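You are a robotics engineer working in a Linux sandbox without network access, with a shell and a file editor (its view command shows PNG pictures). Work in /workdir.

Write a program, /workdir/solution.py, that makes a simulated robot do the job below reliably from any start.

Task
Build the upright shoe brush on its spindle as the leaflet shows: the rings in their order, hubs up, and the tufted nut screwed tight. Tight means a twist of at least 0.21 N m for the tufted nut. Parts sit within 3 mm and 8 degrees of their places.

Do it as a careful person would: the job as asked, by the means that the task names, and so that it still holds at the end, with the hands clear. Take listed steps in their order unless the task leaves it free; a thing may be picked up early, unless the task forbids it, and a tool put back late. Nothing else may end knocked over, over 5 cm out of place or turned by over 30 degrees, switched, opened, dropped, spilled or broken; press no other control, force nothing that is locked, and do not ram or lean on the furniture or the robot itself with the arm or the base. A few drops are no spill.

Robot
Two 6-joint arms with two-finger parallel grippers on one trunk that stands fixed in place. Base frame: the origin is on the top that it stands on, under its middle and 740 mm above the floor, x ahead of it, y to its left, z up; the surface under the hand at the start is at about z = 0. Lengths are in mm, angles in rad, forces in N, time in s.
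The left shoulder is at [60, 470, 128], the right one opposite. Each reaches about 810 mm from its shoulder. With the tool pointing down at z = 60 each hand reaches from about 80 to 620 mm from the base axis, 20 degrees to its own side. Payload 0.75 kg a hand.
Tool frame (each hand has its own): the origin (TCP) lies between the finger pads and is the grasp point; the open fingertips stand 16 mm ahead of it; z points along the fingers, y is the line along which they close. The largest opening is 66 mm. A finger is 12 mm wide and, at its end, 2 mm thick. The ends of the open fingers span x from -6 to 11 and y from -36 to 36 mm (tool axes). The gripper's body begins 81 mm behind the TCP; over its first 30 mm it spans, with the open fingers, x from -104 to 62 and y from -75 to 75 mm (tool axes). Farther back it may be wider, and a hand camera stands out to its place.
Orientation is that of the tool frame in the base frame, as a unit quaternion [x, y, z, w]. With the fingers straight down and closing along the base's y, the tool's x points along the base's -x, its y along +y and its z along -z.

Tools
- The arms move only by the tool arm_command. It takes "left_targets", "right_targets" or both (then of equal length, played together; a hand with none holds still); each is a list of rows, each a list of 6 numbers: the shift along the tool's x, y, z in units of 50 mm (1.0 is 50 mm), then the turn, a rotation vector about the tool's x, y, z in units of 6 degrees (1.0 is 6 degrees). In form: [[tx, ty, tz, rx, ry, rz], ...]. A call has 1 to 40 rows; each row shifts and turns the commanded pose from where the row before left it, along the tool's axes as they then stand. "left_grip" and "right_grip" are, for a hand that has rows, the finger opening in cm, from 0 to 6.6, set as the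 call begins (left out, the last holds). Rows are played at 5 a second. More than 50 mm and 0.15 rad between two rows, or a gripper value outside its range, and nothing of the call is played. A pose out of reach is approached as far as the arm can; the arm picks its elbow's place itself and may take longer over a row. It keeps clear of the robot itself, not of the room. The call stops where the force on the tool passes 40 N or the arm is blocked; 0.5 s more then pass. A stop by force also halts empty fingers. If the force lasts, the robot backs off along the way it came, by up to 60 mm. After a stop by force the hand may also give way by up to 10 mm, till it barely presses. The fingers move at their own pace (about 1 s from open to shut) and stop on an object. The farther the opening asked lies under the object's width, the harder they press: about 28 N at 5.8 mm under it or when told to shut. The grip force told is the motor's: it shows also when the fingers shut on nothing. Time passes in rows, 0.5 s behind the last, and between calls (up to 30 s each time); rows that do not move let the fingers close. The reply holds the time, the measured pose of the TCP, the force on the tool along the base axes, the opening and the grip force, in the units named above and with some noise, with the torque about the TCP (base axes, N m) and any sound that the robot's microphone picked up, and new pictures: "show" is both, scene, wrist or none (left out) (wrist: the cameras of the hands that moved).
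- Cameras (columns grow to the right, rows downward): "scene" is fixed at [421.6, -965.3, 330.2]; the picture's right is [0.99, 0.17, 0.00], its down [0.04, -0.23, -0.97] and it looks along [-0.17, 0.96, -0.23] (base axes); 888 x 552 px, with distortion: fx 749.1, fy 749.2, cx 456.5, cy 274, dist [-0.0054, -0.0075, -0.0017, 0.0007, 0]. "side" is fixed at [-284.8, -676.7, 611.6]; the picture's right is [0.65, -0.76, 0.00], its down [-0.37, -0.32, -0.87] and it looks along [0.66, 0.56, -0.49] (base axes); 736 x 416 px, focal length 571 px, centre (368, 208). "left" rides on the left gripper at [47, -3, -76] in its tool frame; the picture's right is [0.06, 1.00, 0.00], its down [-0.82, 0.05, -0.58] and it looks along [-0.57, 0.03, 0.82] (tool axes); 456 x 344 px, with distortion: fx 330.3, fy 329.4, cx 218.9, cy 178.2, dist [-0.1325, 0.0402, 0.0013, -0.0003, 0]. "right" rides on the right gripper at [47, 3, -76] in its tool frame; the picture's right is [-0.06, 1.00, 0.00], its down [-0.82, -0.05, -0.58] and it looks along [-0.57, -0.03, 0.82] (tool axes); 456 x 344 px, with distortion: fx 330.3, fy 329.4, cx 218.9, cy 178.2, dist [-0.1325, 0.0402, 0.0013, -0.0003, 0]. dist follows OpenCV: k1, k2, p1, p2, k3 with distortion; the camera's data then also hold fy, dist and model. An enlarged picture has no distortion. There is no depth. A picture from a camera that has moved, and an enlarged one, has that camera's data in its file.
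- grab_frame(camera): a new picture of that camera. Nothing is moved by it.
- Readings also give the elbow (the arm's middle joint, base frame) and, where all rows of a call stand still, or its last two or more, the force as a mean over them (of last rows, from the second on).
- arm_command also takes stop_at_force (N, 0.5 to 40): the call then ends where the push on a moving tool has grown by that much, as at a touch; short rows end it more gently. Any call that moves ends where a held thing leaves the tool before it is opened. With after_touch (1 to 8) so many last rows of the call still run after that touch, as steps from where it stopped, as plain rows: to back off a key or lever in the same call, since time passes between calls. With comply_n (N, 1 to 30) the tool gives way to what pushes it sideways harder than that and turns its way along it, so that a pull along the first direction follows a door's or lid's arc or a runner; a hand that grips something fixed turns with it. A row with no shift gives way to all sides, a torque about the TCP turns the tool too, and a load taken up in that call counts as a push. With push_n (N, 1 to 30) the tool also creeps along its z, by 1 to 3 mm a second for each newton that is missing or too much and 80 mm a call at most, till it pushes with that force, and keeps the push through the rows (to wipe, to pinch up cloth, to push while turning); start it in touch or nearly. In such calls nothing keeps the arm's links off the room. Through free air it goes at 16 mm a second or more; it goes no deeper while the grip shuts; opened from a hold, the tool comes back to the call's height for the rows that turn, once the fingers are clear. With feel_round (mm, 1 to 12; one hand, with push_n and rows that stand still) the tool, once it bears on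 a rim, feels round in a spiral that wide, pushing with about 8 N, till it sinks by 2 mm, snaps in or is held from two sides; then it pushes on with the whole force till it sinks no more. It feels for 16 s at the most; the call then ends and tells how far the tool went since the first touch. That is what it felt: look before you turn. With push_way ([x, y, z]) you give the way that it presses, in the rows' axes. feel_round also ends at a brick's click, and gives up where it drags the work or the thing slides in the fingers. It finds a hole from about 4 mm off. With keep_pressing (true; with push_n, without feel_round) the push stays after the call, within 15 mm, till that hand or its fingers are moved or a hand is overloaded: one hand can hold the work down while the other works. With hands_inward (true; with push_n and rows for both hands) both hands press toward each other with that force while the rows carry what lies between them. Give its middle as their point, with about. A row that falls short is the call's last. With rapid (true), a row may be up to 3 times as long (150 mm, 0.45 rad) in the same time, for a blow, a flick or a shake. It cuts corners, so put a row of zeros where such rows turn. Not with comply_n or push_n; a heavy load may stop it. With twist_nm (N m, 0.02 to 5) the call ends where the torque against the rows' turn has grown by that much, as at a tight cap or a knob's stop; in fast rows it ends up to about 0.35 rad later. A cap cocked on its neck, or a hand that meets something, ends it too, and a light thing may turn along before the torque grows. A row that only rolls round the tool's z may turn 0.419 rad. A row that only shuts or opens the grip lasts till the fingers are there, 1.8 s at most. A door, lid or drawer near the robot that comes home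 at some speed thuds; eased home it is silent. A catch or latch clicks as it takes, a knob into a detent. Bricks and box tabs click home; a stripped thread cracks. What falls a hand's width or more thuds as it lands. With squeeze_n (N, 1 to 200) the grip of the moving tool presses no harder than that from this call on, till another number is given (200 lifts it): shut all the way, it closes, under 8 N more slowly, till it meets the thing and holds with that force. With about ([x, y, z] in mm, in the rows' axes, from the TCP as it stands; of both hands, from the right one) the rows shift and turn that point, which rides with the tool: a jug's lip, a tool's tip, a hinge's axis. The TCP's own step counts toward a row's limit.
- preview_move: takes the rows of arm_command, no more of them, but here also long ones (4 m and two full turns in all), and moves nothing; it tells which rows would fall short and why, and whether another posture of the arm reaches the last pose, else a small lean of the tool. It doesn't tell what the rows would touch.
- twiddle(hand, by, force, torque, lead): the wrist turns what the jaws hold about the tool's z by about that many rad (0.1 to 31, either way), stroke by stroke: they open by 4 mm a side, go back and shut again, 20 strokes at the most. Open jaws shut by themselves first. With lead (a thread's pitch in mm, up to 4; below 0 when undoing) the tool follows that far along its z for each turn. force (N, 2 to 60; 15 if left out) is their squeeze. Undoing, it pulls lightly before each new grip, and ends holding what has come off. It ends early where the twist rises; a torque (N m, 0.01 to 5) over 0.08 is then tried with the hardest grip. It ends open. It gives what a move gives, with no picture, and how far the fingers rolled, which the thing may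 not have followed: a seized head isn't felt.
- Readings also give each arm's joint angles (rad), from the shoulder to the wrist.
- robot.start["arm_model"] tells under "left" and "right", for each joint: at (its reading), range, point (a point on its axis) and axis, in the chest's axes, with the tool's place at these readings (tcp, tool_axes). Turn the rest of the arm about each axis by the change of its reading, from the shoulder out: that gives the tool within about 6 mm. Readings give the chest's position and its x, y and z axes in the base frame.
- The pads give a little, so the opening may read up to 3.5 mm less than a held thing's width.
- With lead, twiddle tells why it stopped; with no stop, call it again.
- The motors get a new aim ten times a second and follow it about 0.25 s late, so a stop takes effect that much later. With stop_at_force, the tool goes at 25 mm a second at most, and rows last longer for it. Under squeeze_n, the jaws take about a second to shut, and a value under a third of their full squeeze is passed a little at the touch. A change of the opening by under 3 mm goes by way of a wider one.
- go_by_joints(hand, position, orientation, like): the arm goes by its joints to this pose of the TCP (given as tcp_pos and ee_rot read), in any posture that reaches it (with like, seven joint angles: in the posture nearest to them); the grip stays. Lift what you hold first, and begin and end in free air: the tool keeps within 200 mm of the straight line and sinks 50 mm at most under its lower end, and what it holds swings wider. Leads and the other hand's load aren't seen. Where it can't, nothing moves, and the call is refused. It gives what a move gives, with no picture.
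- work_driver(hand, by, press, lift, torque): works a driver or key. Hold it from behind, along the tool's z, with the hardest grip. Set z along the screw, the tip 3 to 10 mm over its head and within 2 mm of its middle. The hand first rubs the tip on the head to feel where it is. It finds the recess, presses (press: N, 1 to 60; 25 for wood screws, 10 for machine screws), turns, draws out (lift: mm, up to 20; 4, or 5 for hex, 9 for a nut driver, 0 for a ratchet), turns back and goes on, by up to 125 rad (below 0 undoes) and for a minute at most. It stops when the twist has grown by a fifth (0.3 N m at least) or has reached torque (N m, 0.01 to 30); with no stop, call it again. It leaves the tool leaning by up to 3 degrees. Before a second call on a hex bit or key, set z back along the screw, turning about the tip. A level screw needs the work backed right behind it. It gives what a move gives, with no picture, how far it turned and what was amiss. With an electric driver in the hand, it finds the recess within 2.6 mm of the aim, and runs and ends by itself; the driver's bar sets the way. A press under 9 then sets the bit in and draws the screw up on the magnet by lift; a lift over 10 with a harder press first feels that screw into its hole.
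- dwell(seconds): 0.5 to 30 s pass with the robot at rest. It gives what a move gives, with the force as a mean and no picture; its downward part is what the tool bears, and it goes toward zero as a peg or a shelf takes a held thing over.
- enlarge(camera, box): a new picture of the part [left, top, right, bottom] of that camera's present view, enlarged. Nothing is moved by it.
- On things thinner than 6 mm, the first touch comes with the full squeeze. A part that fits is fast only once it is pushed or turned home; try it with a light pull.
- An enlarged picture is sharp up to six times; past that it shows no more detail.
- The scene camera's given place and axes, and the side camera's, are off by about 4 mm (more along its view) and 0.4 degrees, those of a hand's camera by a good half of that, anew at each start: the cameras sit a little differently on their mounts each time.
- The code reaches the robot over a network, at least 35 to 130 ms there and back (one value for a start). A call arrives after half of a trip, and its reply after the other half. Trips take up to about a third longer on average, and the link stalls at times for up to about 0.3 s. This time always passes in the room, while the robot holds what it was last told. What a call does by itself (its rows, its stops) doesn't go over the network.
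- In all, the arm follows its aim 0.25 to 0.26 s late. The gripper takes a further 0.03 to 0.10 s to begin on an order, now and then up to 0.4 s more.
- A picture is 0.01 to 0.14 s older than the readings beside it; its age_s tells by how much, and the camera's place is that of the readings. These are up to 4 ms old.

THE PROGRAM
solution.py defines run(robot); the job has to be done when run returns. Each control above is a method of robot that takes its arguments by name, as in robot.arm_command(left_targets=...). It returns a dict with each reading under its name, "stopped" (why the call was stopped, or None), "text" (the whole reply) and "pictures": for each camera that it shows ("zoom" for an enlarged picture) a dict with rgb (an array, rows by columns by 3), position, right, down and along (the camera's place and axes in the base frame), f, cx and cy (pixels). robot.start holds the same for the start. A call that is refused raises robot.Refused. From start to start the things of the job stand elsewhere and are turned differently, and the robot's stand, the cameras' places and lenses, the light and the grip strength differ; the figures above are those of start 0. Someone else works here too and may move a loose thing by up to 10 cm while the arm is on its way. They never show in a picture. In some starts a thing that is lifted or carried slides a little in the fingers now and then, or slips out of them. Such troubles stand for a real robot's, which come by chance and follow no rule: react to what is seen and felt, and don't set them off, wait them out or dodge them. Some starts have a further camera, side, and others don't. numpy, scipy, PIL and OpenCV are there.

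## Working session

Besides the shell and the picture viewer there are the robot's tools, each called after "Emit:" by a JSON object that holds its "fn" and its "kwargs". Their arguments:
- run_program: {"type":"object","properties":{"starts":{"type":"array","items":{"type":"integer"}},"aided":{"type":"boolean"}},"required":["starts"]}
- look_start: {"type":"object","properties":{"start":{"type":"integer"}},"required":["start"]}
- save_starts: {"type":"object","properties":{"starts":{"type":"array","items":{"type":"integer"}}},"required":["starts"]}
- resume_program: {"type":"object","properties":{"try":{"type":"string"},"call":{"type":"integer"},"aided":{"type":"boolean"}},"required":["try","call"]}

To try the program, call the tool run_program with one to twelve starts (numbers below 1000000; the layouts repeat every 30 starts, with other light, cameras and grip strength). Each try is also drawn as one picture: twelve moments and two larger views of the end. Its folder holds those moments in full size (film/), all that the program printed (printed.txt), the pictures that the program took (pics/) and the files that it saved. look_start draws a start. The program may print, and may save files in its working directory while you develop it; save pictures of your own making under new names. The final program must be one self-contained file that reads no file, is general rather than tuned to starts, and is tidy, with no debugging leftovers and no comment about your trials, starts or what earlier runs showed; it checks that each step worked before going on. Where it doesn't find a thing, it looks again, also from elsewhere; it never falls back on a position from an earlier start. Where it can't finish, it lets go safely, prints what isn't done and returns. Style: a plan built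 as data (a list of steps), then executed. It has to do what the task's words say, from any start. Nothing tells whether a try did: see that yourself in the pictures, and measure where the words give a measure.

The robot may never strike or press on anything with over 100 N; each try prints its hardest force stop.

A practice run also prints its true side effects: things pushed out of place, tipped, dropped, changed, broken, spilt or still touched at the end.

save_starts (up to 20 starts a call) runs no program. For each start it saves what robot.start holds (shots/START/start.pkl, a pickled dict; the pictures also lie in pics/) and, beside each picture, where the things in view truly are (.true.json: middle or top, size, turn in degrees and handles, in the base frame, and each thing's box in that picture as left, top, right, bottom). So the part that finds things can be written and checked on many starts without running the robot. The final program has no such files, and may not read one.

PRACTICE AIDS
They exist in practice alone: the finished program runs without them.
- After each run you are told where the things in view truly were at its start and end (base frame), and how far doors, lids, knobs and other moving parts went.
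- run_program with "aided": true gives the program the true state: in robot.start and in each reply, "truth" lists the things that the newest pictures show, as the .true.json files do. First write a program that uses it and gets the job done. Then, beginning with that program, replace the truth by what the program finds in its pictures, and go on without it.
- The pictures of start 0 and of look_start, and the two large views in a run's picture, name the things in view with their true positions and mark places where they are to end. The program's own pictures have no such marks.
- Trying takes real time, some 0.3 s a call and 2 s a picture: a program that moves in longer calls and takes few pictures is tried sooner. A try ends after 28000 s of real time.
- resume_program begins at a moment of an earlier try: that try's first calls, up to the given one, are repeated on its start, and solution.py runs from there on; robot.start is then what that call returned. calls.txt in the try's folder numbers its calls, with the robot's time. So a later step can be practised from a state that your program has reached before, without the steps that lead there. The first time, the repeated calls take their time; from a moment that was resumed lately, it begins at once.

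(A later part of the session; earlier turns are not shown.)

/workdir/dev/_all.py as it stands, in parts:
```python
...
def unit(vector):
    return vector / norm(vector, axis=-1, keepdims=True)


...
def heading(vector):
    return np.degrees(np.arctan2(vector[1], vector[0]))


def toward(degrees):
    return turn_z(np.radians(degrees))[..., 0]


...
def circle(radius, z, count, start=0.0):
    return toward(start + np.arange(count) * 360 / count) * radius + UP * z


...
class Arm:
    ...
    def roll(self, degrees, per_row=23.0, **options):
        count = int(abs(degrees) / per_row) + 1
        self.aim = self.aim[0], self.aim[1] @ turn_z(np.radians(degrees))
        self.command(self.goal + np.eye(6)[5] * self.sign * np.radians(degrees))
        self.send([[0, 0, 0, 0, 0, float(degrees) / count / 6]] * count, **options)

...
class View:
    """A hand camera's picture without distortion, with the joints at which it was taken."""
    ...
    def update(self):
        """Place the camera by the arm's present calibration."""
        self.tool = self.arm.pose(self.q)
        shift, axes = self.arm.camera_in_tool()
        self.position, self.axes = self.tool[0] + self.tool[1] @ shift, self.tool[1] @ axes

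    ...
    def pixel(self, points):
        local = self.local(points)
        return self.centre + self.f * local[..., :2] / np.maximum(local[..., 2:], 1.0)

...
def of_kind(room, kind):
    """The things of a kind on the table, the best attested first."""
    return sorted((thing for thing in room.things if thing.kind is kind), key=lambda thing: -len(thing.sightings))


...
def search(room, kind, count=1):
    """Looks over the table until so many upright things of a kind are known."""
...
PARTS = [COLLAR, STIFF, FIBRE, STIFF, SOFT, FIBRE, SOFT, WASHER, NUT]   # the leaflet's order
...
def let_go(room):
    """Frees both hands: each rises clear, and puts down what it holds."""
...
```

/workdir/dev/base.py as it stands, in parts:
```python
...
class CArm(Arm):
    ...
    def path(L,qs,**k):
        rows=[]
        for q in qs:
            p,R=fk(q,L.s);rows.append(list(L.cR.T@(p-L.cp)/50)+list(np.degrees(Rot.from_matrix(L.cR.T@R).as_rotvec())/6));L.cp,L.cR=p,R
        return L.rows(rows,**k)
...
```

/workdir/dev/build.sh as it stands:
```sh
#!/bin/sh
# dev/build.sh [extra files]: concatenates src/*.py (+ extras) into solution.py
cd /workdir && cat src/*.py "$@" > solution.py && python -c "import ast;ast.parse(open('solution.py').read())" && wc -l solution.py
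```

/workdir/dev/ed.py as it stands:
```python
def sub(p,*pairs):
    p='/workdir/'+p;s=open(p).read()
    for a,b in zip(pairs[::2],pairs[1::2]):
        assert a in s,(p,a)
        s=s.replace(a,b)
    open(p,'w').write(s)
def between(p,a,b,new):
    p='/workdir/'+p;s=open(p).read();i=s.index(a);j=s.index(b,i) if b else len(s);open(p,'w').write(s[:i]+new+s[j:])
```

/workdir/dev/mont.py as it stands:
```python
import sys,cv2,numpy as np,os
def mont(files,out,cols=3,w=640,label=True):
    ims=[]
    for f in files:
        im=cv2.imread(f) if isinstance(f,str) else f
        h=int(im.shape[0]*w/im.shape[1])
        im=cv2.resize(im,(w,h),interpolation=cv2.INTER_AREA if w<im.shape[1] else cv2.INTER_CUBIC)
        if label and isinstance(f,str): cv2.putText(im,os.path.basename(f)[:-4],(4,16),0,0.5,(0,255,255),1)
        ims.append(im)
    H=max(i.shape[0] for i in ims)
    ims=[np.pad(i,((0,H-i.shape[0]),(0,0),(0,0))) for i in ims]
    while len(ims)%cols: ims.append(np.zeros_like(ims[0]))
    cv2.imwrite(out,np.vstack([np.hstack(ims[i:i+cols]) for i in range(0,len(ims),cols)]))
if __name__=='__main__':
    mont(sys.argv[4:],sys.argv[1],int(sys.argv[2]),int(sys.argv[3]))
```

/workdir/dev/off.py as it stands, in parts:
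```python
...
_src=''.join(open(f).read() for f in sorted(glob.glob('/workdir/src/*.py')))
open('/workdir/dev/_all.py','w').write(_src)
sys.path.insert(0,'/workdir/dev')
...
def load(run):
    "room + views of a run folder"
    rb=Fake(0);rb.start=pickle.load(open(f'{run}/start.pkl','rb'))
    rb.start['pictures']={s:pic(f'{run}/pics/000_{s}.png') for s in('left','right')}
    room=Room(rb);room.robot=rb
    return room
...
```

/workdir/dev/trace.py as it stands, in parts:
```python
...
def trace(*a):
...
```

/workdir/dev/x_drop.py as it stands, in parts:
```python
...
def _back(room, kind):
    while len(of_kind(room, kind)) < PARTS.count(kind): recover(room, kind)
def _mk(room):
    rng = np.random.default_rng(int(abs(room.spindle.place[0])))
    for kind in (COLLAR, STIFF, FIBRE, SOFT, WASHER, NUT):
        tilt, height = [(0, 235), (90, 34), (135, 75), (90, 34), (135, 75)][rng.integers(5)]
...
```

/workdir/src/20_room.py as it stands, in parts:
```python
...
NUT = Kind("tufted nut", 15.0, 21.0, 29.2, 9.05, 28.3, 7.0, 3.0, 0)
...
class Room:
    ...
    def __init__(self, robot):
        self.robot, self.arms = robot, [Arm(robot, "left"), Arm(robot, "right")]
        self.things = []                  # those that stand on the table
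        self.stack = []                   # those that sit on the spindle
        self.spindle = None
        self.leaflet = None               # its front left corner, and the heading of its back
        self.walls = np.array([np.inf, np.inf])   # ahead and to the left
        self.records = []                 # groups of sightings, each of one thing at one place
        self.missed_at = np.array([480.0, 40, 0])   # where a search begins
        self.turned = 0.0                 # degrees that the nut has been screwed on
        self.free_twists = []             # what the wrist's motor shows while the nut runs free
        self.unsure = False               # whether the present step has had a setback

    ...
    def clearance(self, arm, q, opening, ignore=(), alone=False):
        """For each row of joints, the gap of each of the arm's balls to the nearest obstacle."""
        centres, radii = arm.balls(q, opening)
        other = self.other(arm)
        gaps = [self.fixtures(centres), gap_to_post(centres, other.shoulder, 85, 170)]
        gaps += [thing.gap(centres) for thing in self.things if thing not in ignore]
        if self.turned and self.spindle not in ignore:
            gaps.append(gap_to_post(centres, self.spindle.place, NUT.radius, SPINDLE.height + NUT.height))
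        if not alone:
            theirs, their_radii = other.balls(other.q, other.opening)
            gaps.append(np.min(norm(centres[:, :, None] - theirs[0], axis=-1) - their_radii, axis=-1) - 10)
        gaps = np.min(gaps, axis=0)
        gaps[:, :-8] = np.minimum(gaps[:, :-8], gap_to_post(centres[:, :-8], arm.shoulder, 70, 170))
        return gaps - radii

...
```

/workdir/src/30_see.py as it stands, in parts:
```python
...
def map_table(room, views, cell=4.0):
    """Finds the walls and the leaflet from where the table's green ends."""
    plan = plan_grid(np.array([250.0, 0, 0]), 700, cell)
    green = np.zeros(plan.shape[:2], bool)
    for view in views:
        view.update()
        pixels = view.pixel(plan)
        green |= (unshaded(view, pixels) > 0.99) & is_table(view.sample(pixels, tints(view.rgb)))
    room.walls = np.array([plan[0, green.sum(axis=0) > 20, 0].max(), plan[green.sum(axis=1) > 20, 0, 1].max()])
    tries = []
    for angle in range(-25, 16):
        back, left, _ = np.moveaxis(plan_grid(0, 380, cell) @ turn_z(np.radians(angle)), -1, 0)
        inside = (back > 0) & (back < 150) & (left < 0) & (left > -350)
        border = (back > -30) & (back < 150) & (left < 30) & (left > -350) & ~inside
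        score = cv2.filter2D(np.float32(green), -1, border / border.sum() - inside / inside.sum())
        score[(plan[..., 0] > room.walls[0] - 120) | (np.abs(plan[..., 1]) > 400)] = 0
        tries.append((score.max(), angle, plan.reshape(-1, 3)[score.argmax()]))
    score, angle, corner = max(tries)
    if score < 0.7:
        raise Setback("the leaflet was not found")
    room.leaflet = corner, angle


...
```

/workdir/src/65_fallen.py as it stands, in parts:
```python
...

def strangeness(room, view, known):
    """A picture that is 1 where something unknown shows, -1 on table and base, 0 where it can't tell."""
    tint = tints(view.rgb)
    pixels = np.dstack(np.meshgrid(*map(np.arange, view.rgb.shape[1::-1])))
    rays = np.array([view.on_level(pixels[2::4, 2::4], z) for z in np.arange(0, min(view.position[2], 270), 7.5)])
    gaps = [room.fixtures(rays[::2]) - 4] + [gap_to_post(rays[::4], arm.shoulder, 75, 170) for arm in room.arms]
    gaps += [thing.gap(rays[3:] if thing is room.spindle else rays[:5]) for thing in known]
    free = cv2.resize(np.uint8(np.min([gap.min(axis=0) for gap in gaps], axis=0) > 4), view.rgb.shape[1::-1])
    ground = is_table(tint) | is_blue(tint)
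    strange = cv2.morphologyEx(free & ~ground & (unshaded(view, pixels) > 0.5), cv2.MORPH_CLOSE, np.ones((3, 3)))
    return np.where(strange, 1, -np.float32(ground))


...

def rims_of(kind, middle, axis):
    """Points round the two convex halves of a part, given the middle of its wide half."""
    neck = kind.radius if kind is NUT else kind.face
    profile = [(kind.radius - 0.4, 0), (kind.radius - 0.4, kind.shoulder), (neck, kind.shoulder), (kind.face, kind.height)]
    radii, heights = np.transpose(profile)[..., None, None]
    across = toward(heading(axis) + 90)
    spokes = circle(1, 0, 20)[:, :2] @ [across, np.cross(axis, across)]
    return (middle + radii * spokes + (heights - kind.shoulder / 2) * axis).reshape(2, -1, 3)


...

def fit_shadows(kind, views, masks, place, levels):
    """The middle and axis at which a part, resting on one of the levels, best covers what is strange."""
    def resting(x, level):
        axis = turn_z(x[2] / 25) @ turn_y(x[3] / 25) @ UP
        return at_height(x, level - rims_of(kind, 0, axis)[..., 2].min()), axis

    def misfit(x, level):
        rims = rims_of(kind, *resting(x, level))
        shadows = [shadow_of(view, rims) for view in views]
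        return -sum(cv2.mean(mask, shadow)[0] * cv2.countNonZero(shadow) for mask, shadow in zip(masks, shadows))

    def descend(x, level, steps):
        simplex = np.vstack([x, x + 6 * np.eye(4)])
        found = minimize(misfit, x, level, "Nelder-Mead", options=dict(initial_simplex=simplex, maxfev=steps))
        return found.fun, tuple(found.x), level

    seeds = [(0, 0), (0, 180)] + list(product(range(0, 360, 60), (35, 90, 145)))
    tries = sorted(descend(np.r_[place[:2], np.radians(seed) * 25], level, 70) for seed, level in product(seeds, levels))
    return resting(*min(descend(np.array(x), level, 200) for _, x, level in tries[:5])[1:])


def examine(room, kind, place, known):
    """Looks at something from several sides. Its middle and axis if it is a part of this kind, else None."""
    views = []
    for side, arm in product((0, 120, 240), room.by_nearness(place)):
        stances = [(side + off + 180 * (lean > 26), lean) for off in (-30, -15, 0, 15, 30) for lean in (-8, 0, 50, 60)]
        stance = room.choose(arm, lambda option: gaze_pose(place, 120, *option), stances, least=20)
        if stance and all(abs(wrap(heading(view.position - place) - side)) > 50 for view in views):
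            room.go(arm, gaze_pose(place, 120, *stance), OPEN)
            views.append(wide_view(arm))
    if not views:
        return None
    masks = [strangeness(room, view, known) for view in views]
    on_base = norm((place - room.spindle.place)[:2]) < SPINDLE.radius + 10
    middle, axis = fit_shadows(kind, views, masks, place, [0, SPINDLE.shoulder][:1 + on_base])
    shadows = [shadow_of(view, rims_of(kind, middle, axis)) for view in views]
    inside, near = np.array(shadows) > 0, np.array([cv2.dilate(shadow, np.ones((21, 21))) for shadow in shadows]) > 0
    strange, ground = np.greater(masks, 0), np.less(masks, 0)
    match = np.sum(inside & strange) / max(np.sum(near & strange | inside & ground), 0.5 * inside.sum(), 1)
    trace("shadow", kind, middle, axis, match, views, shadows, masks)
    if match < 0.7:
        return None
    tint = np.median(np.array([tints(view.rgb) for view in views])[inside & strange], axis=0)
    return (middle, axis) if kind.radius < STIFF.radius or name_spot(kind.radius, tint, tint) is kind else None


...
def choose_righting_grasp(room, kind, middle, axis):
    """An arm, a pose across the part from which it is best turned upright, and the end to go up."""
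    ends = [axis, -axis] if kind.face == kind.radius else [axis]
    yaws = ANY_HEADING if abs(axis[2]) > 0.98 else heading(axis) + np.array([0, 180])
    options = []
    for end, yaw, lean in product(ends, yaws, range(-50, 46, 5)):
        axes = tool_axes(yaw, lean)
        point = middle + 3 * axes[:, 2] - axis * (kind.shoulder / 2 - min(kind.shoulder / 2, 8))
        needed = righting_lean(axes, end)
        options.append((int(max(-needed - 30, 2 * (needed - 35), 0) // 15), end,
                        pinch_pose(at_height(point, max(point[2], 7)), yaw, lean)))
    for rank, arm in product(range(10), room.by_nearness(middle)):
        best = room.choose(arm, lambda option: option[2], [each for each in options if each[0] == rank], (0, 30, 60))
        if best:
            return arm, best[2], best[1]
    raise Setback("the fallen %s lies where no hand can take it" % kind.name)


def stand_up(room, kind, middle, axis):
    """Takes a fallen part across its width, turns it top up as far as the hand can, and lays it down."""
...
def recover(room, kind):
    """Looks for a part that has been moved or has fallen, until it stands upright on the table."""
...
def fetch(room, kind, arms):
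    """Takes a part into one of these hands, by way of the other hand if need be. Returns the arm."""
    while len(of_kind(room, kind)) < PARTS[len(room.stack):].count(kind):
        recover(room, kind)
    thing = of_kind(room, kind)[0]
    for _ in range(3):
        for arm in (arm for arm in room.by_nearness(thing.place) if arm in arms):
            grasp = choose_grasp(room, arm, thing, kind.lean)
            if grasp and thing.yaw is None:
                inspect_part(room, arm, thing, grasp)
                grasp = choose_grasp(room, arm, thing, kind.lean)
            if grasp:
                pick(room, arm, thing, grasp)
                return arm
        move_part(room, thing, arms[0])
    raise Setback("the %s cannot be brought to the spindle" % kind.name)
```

```bash
cd /workdir; cat > dev/dropsum.py <<'E'
import re,sys
for d in sys.argv[1:]:
    print('##',d);last=''
    for l in open(d+'/trace.txt').read().split('\n'):
        l=re.sub(r'\s+',' ',l)
        if ' truth ' in l: last=l.split('truth')[1]
        elif re.search(r'UPSET|shadow|SETBACK|CRASH|!TXT|!REF',l): print(l.split('[((')[0][:120],last[:60])
E
python dev/dropsum.py runs/027_start{22,23,24,26,28} | head -50; python dev/mont.py view/a.png 1 900 $(ls runs/027_start22/f*shadow*.jpg | head -2) $(ls runs/027_start23/f*shadow*.jpg | head -2)  $(ls runs/027_start24/f*shadow*.jpg | head -1)
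```

```text
## runs/027_start22
 67.8 #46 UPSET drive collar 90 34   1:((249,110,19),-120,90)
 80.5 #54 shadow drive collar [257.1 109.9 20.7] [ 0.85 -0.48 0.24] 0.47 f004  1:((249,110,19),-120,90)
 99.9 #62 shadow drive collar [257.5 110.3 20.7] [ 0.83 -0.49 0.24] 0.50 f005  1:((249,110,19),-120,90)
 120.0 #72 shadow drive collar [-200.3 219.6 17.4] [ 0.51 -0.31 0.8 ] 0.61 f006  1:((249,110,19),-120,90)
 145.4 #80 shadow drive collar [-204.2 110.4 18.7] [-0.48 0.48 -0.73] 0.60 f007  1:((249,110,19),-120,90)
 170.2 #87 shadow drive collar [-210.8 -113. 18.7] [-0.47 -0.48 -0.74] 0.60 f008  1:((249,110,19),-120,90)
 188.1 #94 shadow drive collar [516.3 -46.2 9.1] [-0.08 0.07 -0.99] 0.00 f009  1:((249,110,19),-120,90)
 193.5 #96 !SETBACK no drive collar was found standing on the table  1:((249,110,19),-120,90)
## runs/027_start23
 74.2 #49 UPSET drive collar 135 75   1:((64,-119,7),107,180)
 96.5 #57 shadow drive collar [ 67.2 -119.6 16. ] [-0.45 0.21 -0.87] 0.80 f004  1:((64,-119,7),107,180)
 139.8 #81 shadow drive collar [ 109.2 -128.8 15.8] [-0.45 -0.18 -0.88] 0.82 f005  1:((106,-129,7),16,180)
 180.7 #105 shadow drive collar [ 116. -119.8 15.9] [-0.45 -0.19 -0.87] 0.82 f006  1:((113,-120,7),-144,180)
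 220.4 #129 shadow drive collar [ 112.8 -125.1 15.8] [-0.45 -0.18 -0.87] 0.82 f007  1:((109,-125,7),74,180)
 261.4 #153 shadow drive collar [ 116.2 -120. 15.9] [-0.45 -0.2 -0.87] 0.82 f008  1:((113,-120,7),-85,180)
 287.5 #169 !SETBACK no drive collar was found standing on the table  1:((112,-126,7),132,180)
## runs/027_start24
 69.8 #45 UPSET drive collar 135 75   1:((242,-55,7),128,0)
 90.3 #53 shadow drive collar [241. -55.4 15.5] [-0.45 0.14 -0.88] 0.81 f004  1:((242,-55,7),128,0)
 90.3 #53 !SETBACK the fallen drive collar lies where no hand can take it  1:((242,-55,7),128,0)
## runs/027_start26
 64.5 #46 !TXT heard: thud  1:((282,-226,235),15,1)
 66.1 #47 UPSET drive collar 0 235   1:((290,-212,7),-18,180)
 81.0 #55 shadow drive collar [ 287. -207.5 14.5] [ 0.31 -0.27 -0.91] 0.80 f004  1:((290,-212,7),-18,180)
 119.9 #79 shadow drive collar [ 279. -220.8 15.6] [-0.45 0.14 -0.88] 0.80 f005  1:((283,-226,7),75,180)
 161.3 #103 shadow drive collar [ 280.3 -222.8 15.9] [-0.46 0.18 -0.87] 0.80 f006  1:((284,-228,9),0,174)
 203.7 #129 shadow drive collar [ 281.1 -227. 14.6] [ 0.35 -0.22 -0.91] 0.79 f007  1:((284,-232,7),-60,180)
 241.9 #153 shadow drive collar [ 278.9 -221.1 15.7] [-0.45 0.17 -0.88] 0.80 f008  1:((282,-226,9),14,175)
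 268.2 #173 !SETBACK no drive collar was found standing on the table  1:((284,-227,7),-60,180)
## runs/027_start28
 66.9 #47 UPSET drive collar 135 75   1:((243,-161,7),-75,0)
 84.0 #55 shadow drive collar [ 239.8 -164. 15.2] [-0.43 -0.13 -0.89] 0.84 f004  1:((243,-161,7),-75,0)
 125.6 #81 shadow drive collar [ 182.2 -124.1 15.7] [-0.44 0.19 -0.88] 0.80 f005  1:((185,-121,7),-165,0)
 164.4 #103 shadow drive collar [ 179.4 -122.8 15.7] [-0.44 0.2 -0.88] 0.80 f006  1:((182,-120,7),136,0)
 203.6 #125 shadow drive collar [ 180.4 -120.9 15.7] [-0.44 0.19 -0.88] 0.80 f007  1:((184,-118,7),76,0)
 243.5 #149 shadow drive collar [ 181.9 -124.4 15.9] [-0.45 0.19 -0.87] 0.80 f008  1:((185,-121,7),16,0)
 264.3 #163 !SETBACK no drive collar was found standing on the table  1:((185,-121,7),-43,0)
```

View /workdir/view/a.png

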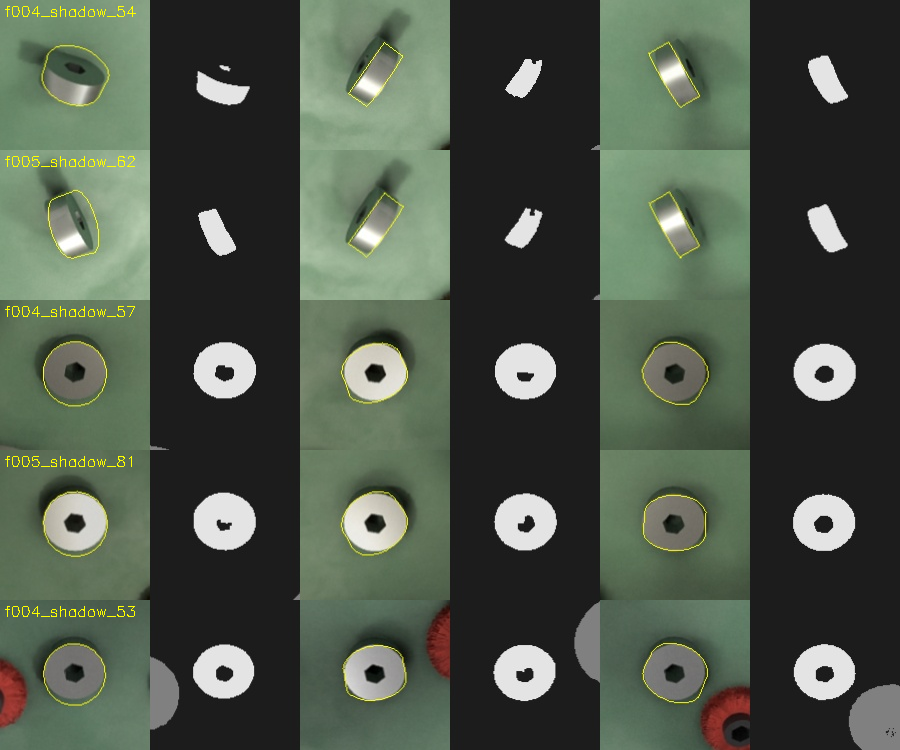

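```bash
cd /workdir && python - <<'E'
import sys; sys.path.insert(0,'/workdir/dev')
from ed import *
between('src/65_fallen.py','def rims_of','def fit_shadows','''def is_plain_disc(kind):
    """Collar and washer are alike on both sides, and of bright metal."""
    return kind.face == kind.radius


def rims_of(kind, middle, axis):
    """Rings of points on a part, from its underside to its top, given the middle of its wide half."""
    bore, neck = (0.1, kind.radius - 1) if kind is NUT else (7, kind.face)
    profile = [(bore, 0), (kind.radius - 0.4, 0), (kind.radius - 0.4, kind.shoulder)]
    profile += [] if is_plain_disc(kind) else [(neck, kind.shoulder), (kind.face, kind.height)]
    radii, heights = np.transpose(profile + [(bore, kind.height)])[..., None, None]
    across = toward(heading(axis) + 90)
    spokes = SPOKES @ [across, np.cross(axis, across)]
    return middle + radii * spokes + (heights - kind.shoulder / 2) * axis


def shadow_of(view, kind, rims):
    """The pixels that a part covers, but for those where it mirrors the table."""
    ahead = np.roll(rims, -1, axis=1)
    facets = np.stack([rims[:-1], ahead[:-1], ahead[1:], rims[1:]], axis=2)
    normals, ray = unit(np.cross(ahead[:-1] - rims[:-1], rims[1:] - rims[:-1])), unit(rims[0, 0] - view.position)
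    slant = normals @ ray
    shown = (slant < 0) & ((ray[2] > 2 * slant * normals[..., 2]) | (not is_plain_disc(kind)))
    shadow = np.zeros(view.rgb.shape[:2], np.uint8)
    for band, mine in zip(np.int32(np.clip(view.pixel(facets), -999, 999) * 16), shown):
        cv2.fillPoly(shadow, list(band[mine]), 1, shift=4)
    return shadow


''')
sub('src/65_fallen.py','shadow_of(view, rims) for','shadow_of(view, kind, rims) for','shadow_of(view, rims_of','shadow_of(view, kind, rims_of',
'if kind.face == kind.radius else','if is_plain_disc(kind) else','''
def strangeness''','''
SPOKES = circle(1, 0, 20)[:, :2]


def strangeness''','''    gaps += [thing.gap''','''    gaps += [np.min(rays[:1, ..., :2] - room.edges, axis=-1) - 12]
    gaps += [thing.gap''')
sub('src/20_room.py','''        self.records = []''','''        self.edges = -self.walls          # of the table, behind and to the right
        self.records = []''')
sub('src/30_see.py','''    room.walls = np.array([plan[0, green.sum(axis=0) > 20, 0].max(), plan[green.sum(axis=1) > 20, 0, 1].max()])
''','''    xs, ys = plan[0, green.sum(axis=0) > 20, 0], plan[green.sum(axis=1) > 20, 0, 1]
    room.walls, room.edges = np.array([xs.max(), ys.max()]), np.array([xs.min(), ys.min()])
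''')
sub('dev/x_drop.py','''    thing = of_kind(room, kind)[0]
    if room.unsure: return
''','''    if room.unsure or not of_kind(room, kind): return
    thing = of_kind(room, kind)[0]
''','''    while len(of_kind(room, kind)) < PARTS.count(kind): recover(room, kind)
''','''    try:
        while len(of_kind(room, kind)) < PARTS.count(kind): recover(room, kind)
    except Setback as e: print(e); let_go(room)
''','''    rng = ''','''    trace('edges', room.edges, room.walls)
    rng = ''')
E
cat > dev/t_sh.py <<'E'
from off import *
import time
ims=[]
for f in sys.argv[1:]:
    name,mid,ax,vs,masks,T=pickle.load(open(f,'rb'));kind=[k for k in K if k.name==name][0];views=[]
    for d in vs: v=View.__new__(View);v.__dict__.update(d);views.append(v)
    masks=list(np.float32(masks));t=min([t for t,k in zip(T,K) if k is kind],key=lambda t:norm(t[0]-mid))
    if norm(t[0]-mid)>30: continue
    t0=time.time();m,a=fit_shadows(kind,views,masks,mid+[2,-2,0],[0])
    sh=[shadow_of(v,kind,rims_of(kind,m,a)) for v in views]
    inside,near=np.array(sh)>0,np.array([cv2.dilate(s,np.ones((21,21))) for s in sh])>0;st,g=np.greater(masks,0),np.less(masks,0)
    print(f[-17:],name,t,m,'tilt %.0f head %.0f'%(np.degrees(np.arccos(a[2])),heading(a)),'match %.2f'%(np.sum(inside&st)/np.sum(near&st|inside&g)),round(time.time()-t0,1))
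    tiles=[]
    for v,s,mk in zip(views,sh,masks):
        im=v.rgb[:,:,::-1].copy();cv2.drawContours(im,cv2.findContours(s,0,1)[0],-1,(0,255,255))
        tiles+=[cv2.getRectSubPix(x,(120,120),tuple(map(float,v.pixel(m)))) for x in(im,np.dstack([np.uint8(mk*100+128)]*3))]
    ims.append(np.hstack(tiles+[tiles[0]*0]*(6-len(tiles))))
ims+=[ims[0]*0]*(len(ims)%2);cv2.imwrite('/workdir/view/a.png',np.vstack([np.hstack(ims[i:i+2]) for i in range(0,len(ims),2)]))
E
cd dev; python t_sh.py ../runs/027_start*/sh004.pkl ../runs/027_start22/sh005.pkl;  cd ..; dev/build.sh dev/trace.py dev/x_drop.py; python dev/lint.py
```

```text
start22/sh004.pkl drive collar ((249, 110, 19), -120, 90) [251.91 112.95  20.33] tilt 97 head -29 match 0.83 1.3
start23/sh004.pkl drive collar ((64, -119, 7), 107, 180) [  67.42 -119.55    7.01] tilt 180 head 5 match 0.92 1.3
start24/sh004.pkl drive collar ((242, -55, 7), 128, 0) [241.13 -55.76   7.01] tilt 180 head 42 match 0.93 1.4
start26/sh004.pkl drive collar ((290, -212, 7), -18, 180) [ 286.62 -207.63    7.  ] tilt 180 head -129 match 0.92 1.3
start28/sh004.pkl drive collar ((243, -161, 7), -75, 0) [ 239.93 -164.15    7.04] tilt 0 head -10 match 0.92 1.3
start22/sh005.pkl drive collar ((249, 110, 19), -120, 90) [250.04 114.3   20.78] tilt 74 head 147 match 0.83 1.2
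1832 solution.py
```

```bash
cd /workdir && python - <<'E'
import sys; sys.path.insert(0,'/workdir/dev')
from ed import *
sub('src/65_fallen.py','''        return -sum(cv2.mean(mask, shadow)[0] * cv2.countNonZero(shadow) for mask, shadow in zip(masks, shadows))
''','''        cover = sum(cv2.mean(mask, shadow)[0] * cv2.countNonZero(shadow) for mask, shadow in zip(masks, shadows))
        return -cover * (1 - 0.08 * abs(np.sin(2 * x[3] / 25)))   # most things lie flat or on their edge
''')
E
cd dev; python t_sh.py ../runs/027_start22/sh00[45].pkl;  cd ..; dev/build.sh dev/trace.py dev/x_drop.py
```

```text
start22/sh004.pkl drive collar ((249, 110, 19), -120, 90) [254.04 111.41  19.6 ] tilt 90 head 148 match 0.82 1.5
start22/sh005.pkl drive collar ((249, 110, 19), -120, 90) [254.55 112.59  19.6 ] tilt 90 head 149 match 0.83 1.5
1833 solution.py
```

Emit:
{"fn": "run_program", "kwargs": {"starts": [20,22,23,24,26,28], "aided": true}}

```text
start 20: the program ran to its end; ended at 425 s after 255 calls; force stops 0; side effects: none; picture: runs/028_start20/film.png
truly, at the start (base frame, mm): brush spindle middle [380.0, 183.0, 100.0], turned 96.0 degrees; drive collar middle [147.0, 15.0, 7.0], turned 129.0 degrees; stiff brush ring middle [50.0, -150.0, 12.0], turned -87.0 degrees; fibre brush ring middle [107.0, 236.0, 12.0], turned -40.0 degrees; stiff brush ring middle [342.0, 412.0, 12.0], turned 166.0 degrees; soft brush ring middle [217.0, 96.0, 12.0], turned -9.0 degrees; fibre brush ring middle [157.0, -167.0, 12.0], turned -58.0 degrees; soft brush ring middle [152.0, 364.0, 12.0], turned -170.0 degrees; clamp washer middle [341.0, 62.0, 6.0], turned -127.0 degrees; tufted nut middle [117.0, -64.0, 16.0], turned -95.0 degrees; leaflet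 middle [440.0, -209.0, 133.0], turned -100.0 degrees
truly, at the end (base frame, mm): brush spindle middle [380.0, 183.0, 100.0], turned 96.0 degrees; drive collar middle [211.0, -35.0, 7.0], turned -119.0 degrees; stiff brush ring middle [108.0, 124.0, 12.0], turned 41.0 degrees; fibre brush ring middle [107.0, 236.0, 12.0], turned -40.0 degrees; stiff brush ring middle [342.0, 412.0, 12.0], turned 166.0 degrees; soft brush ring middle [152.0, -6.0, 12.0], turned -93.0 degrees; fibre brush ring middle [151.0, -154.0, 12.0], turned -32.0 degrees; soft brush ring middle [152.0, 364.0, 12.0], turned -170.0 degrees; clamp washer middle [266.0, 115.0, 6.0], turned 6.0 degrees; tufted nut middle [217.0, -236.0, 16.0], turned -150.0 degrees; leaflet middle [440.0, -209.0, 133.0], turned -100.0 degrees

start 22: the program ran to its end; ended at 359 s after 210 calls; force stops 0; side effects: none; picture: runs/028_start22/film.png
truly, at the start (base frame, mm): brush spindle middle [427.0, 136.0, 100.0], turned 88.0 degrees; drive collar middle [290.0, 142.0, 7.0], turned -63.0 degrees; stiff brush ring middle [313.0, -77.0, 12.0], turned -33.0 degrees; fibre brush ring middle [400.0, 381.0, 12.0], turned -148.0 degrees; stiff brush ring middle [373.0, 269.0, 12.0], turned 166.0 degrees; soft brush ring middle [319.0, -173.0, 12.0], turned -159.0 degrees; fibre brush ring middle [329.0, 16.0, 12.0], turned -12.0 degrees; soft brush ring middle [131.0, 30.0, 12.0], turned -122.0 degrees; clamp washer middle [286.0, 393.0, 6.0], turned 137.0 degrees; tufted nut middle [79.0, 182.0, 16.0], turned -75.0 degrees; leaflet middle [548.0, -198.0, 133.0], turned -100.0 degrees
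truly, at the end (base frame, mm): brush spindle middle [427.0, 136.0, 100.0], turned 88.0 degrees; drive collar middle [209.0, 96.0, 7.0], turned -62.0 degrees; stiff brush ring middle [313.0, -77.0, 12.0], turned -33.0 degrees; fibre brush ring middle [400.0, 381.0, 12.0], turned -148.0 degrees; stiff brush ring middle [357.0, 277.0, 12.0], turned 120.0 degrees; soft brush ring middle [373.0, -225.0, 12.0], turned 120.0 degrees; fibre brush ring middle [292.0, 34.0, 12.0], turned 14.0 degrees; soft brush ring middle [131.0, 30.0, 12.0], turned -122.0 degrees; clamp washer middle [224.0, 200.0, 15.0], turned 97.0 degrees; tufted nut middle [79.0, 179.0, 16.0], turned -113.0 degrees; leaflet middle [548.0, -198.0, 133.0], turned -100.0 degrees
upset: the drive collar is not where it was seen
no clamp washer was found standing on the table

start 23: the program ran to its end; ended at 460 s after 269 calls; force stops 0; side effects: none; picture: runs/028_start23/film.png
truly, at the start (base frame, mm): brush spindle middle [238.0, 19.0, 100.0], turned 67.0 degrees; drive collar middle [91.0, -148.0, 7.0], turned -27.0 degrees; stiff brush ring middle [212.0, -169.0, 12.0], turned -103.0 degrees; fibre brush ring middle [425.0, 133.0, 12.0], turned -98.0 degrees; stiff brush ring middle [386.0, 229.0, 12.0], turned 152.0 degrees; soft brush ring middle [307.0, -343.0, 12.0], turned 16.0 degrees; fibre brush ring middle [68.0, -237.0, 12.0], turned 32.0 degrees; soft brush ring middle [187.0, 317.0, 12.0], turned -47.0 degrees; clamp washer middle [208.0, 133.0, 6.0], turned -123.0 degrees; tufted nut middle [115.0, -19.0, 16.0], turned 5.0 degrees; leaflet middle [475.0, -289.0, 133.0], turned -95.0 degrees
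truly, at the end (base frame, mm): brush spindle middle [238.0, 19.0, 100.0], turned 67.0 degrees; drive collar middle [55.0, -135.0, 7.0], turned 160.0 degrees; stiff brush ring middle [212.0, -169.0, 12.0], turned -103.0 degrees; fibre brush ring middle [417.0, 140.0, 12.0], turned -75.0 degrees; stiff brush ring middle [357.0, 240.0, 12.0], turned -136.0 degrees; soft brush ring middle [307.0, -343.0, 12.0], turned 16.0 degrees; fibre brush ring middle [68.0, -237.0, 12.0], turned 32.0 degrees; soft brush ring middle [237.0, 239.0, 12.0], turned 37.0 degrees; clamp washer middle [158.0, 160.0, 6.0], turned 180.0 degrees; tufted nut middle [321.0, 340.0, 16.0], turned 60.0 degrees; leaflet middle [475.0, -289.0, 133.0], turned -95.0 degrees
no clamp washer was found standing on the table

start 24: the program ran to its end; ended at 459 s after 246 calls; force stops 0; side effects: none; picture: runs/028_start24/film.png
truly, at the start (base frame, mm): brush spindle middle [436.0, 42.0, 100.0], turned 54.0 degrees; drive collar middle [253.0, -151.0, 7.0], turned -63.0 degrees; stiff brush ring middle [304.0, -256.0, 12.0], turned 161.0 degrees; fibre brush ring middle [314.0, 256.0, 12.0], turned -106.0 degrees; stiff brush ring middle [277.0, 160.0, 12.0], turned -148.0 degrees; soft brush ring middle [259.0, 7.0, 12.0], turned -59.0 degrees; fibre brush ring middle [129.0, -187.0, 12.0], turned -69.0 degrees; soft brush ring middle [138.0, 8.0, 12.0], turned 168.0 degrees; clamp washer middle [192.0, -112.0, 6.0], turned -90.0 degrees; tufted nut middle [340.0, -159.0, 16.0], turned 97.0 degrees; leaflet middle [530.0, -296.0, 133.0], turned -97.0 degrees
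truly, at the end (base frame, mm): brush spindle middle [436.0, 42.0, 100.0], turned 54.0 degrees; drive collar middle [220.0, -66.0, 7.0], turned 91.0 degrees; stiff brush ring middle [304.0, -256.0, 12.0], turned 161.0 degrees; fibre brush ring middle [314.0, 256.0, 12.0], turned -106.0 degrees; stiff brush ring middle [185.0, 142.0, 12.0], turned 105.0 degrees; soft brush ring middle [283.0, 24.0, 12.0], turned 157.0 degrees; fibre brush ring middle [182.0, -208.0, 12.0], turned -102.0 degrees; soft brush ring middle [138.0, 8.0, 12.0], turned 168.0 degrees; clamp washer middle [51.0, -132.0, 15.0], turned -105.0 degrees; tufted nut middle [325.0, -83.0, 16.0], turned 120.0 degrees; leaflet middle [530.0, -296.0, 133.0], turned -97.0 degrees
no clamp washer was found standing on the table

start 26: the program ran to its end; ended at 366 s after 222 calls; force stops 0; side effects: none; picture: runs/028_start26/film.png
truly, at the start (base frame, mm): brush spindle middle [297.0, 85.0, 100.0], turned -87.0 degrees; drive collar middle [315.0, -194.0, 7.0], turned 87.0 degrees; stiff brush ring middle [257.0, -331.0, 12.0], turned -112.0 degrees; fibre brush ring middle [417.0, 167.0, 12.0], turned 137.0 degrees; stiff brush ring middle [258.0, 316.0, 12.0], turned -122.0 degrees; soft brush ring middle [328.0, -109.0, 12.0], turned 164.0 degrees; fibre brush ring middle [146.0, -46.0, 12.0], turned -24.0 degrees; soft brush ring middle [267.0, 408.0, 12.0], turned -59.0 degrees; clamp washer middle [472.0, 81.0, 6.0], turned -36.0 degrees; tufted nut middle [154.0, -183.0, 16.0], turned 141.0 degrees; leaflet middle [518.0, -211.0, 133.0], turned -93.0 degrees
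truly, at the end (base frame, mm): brush spindle middle [297.0, 85.0, 100.0], turned -87.0 degrees; drive collar middle [296.0, -221.0, 7.0], turned 102.0 degrees; stiff brush ring middle [257.0, -331.0, 12.0], turned -112.0 degrees; fibre brush ring middle [417.0, 167.0, 12.0], turned 137.0 degrees; stiff brush ring middle [287.0, 278.0, 12.0], turned -111.0 degrees; soft brush ring middle [328.0, -109.0, 12.0], turned 164.0 degrees; fibre brush ring middle [87.0, -39.0, 12.0], turned 133.0 degrees; soft brush ring middle [318.0, 338.0, 12.0], turned -154.0 degrees; clamp washer middle [480.0, 111.0, 6.0], turned -123.0 degrees; tufted nut middle [166.0, -180.0, 16.0], turned 136.0 degrees; leaflet middle [518.0, -211.0, 133.0], turned -93.0 degrees

start 28: the program ran to its end; ended at 388 s after 211 calls; force stops 0; side effects: none; picture: runs/028_start28/film.png
truly, at the start (base frame, mm): brush spindle middle [397.0, 210.0, 100.0], turned -101.0 degrees; drive collar middle [214.0, -87.0, 7.0], turned -136.0 degrees; stiff brush ring middle [339.0, -250.0, 12.0], turned 39.0 degrees; fibre brush ring middle [342.0, 44.0, 12.0], turned -76.0 degrees; stiff brush ring middle [163.0, 117.0, 12.0], turned 14.0 degrees; soft brush ring middle [300.0, -141.0, 12.0], turned 116.0 degrees; fibre brush ring middle [148.0, -234.0, 12.0], turned -177.0 degrees; soft brush ring middle [257.0, 169.0, 12.0], turned 160.0 degrees; clamp washer middle [261.0, 331.0, 6.0], turned 119.0 degrees; tufted nut middle [68.0, -65.0, 16.0], turned 130.0 degrees; leaflet middle [548.0, -198.0, 133.0], turned -100.0 degrees
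truly, at the end (base frame, mm): brush spindle middle [397.0, 210.0, 100.0], turned -101.0 degrees; drive collar middle [251.0, -140.0, 7.0], turned -131.0 degrees; stiff brush ring middle [339.0, -250.0, 12.0], turned 39.0 degrees; fibre brush ring middle [342.0, 44.0, 12.0], turned -76.0 degrees; stiff brush ring middle [108.0, 104.0, 12.0], turned -91.0 degrees; soft brush ring middle [300.0, -141.0, 12.0], turned 116.0 degrees; fibre brush ring middle [226.0, -198.0, 12.0], turned 76.0 degrees; soft brush ring middle [209.0, 92.0, 12.0], turned 149.0 degrees; clamp washer middle [349.0, 364.0, 15.0], turned 165.0 degrees; tufted nut middle [210.0, -92.0, 16.0], turned 151.0 degrees; leaflet middle [548.0, -198.0, 133.0], turned -100.0 degrees
no clamp washer was found standing on the table
```

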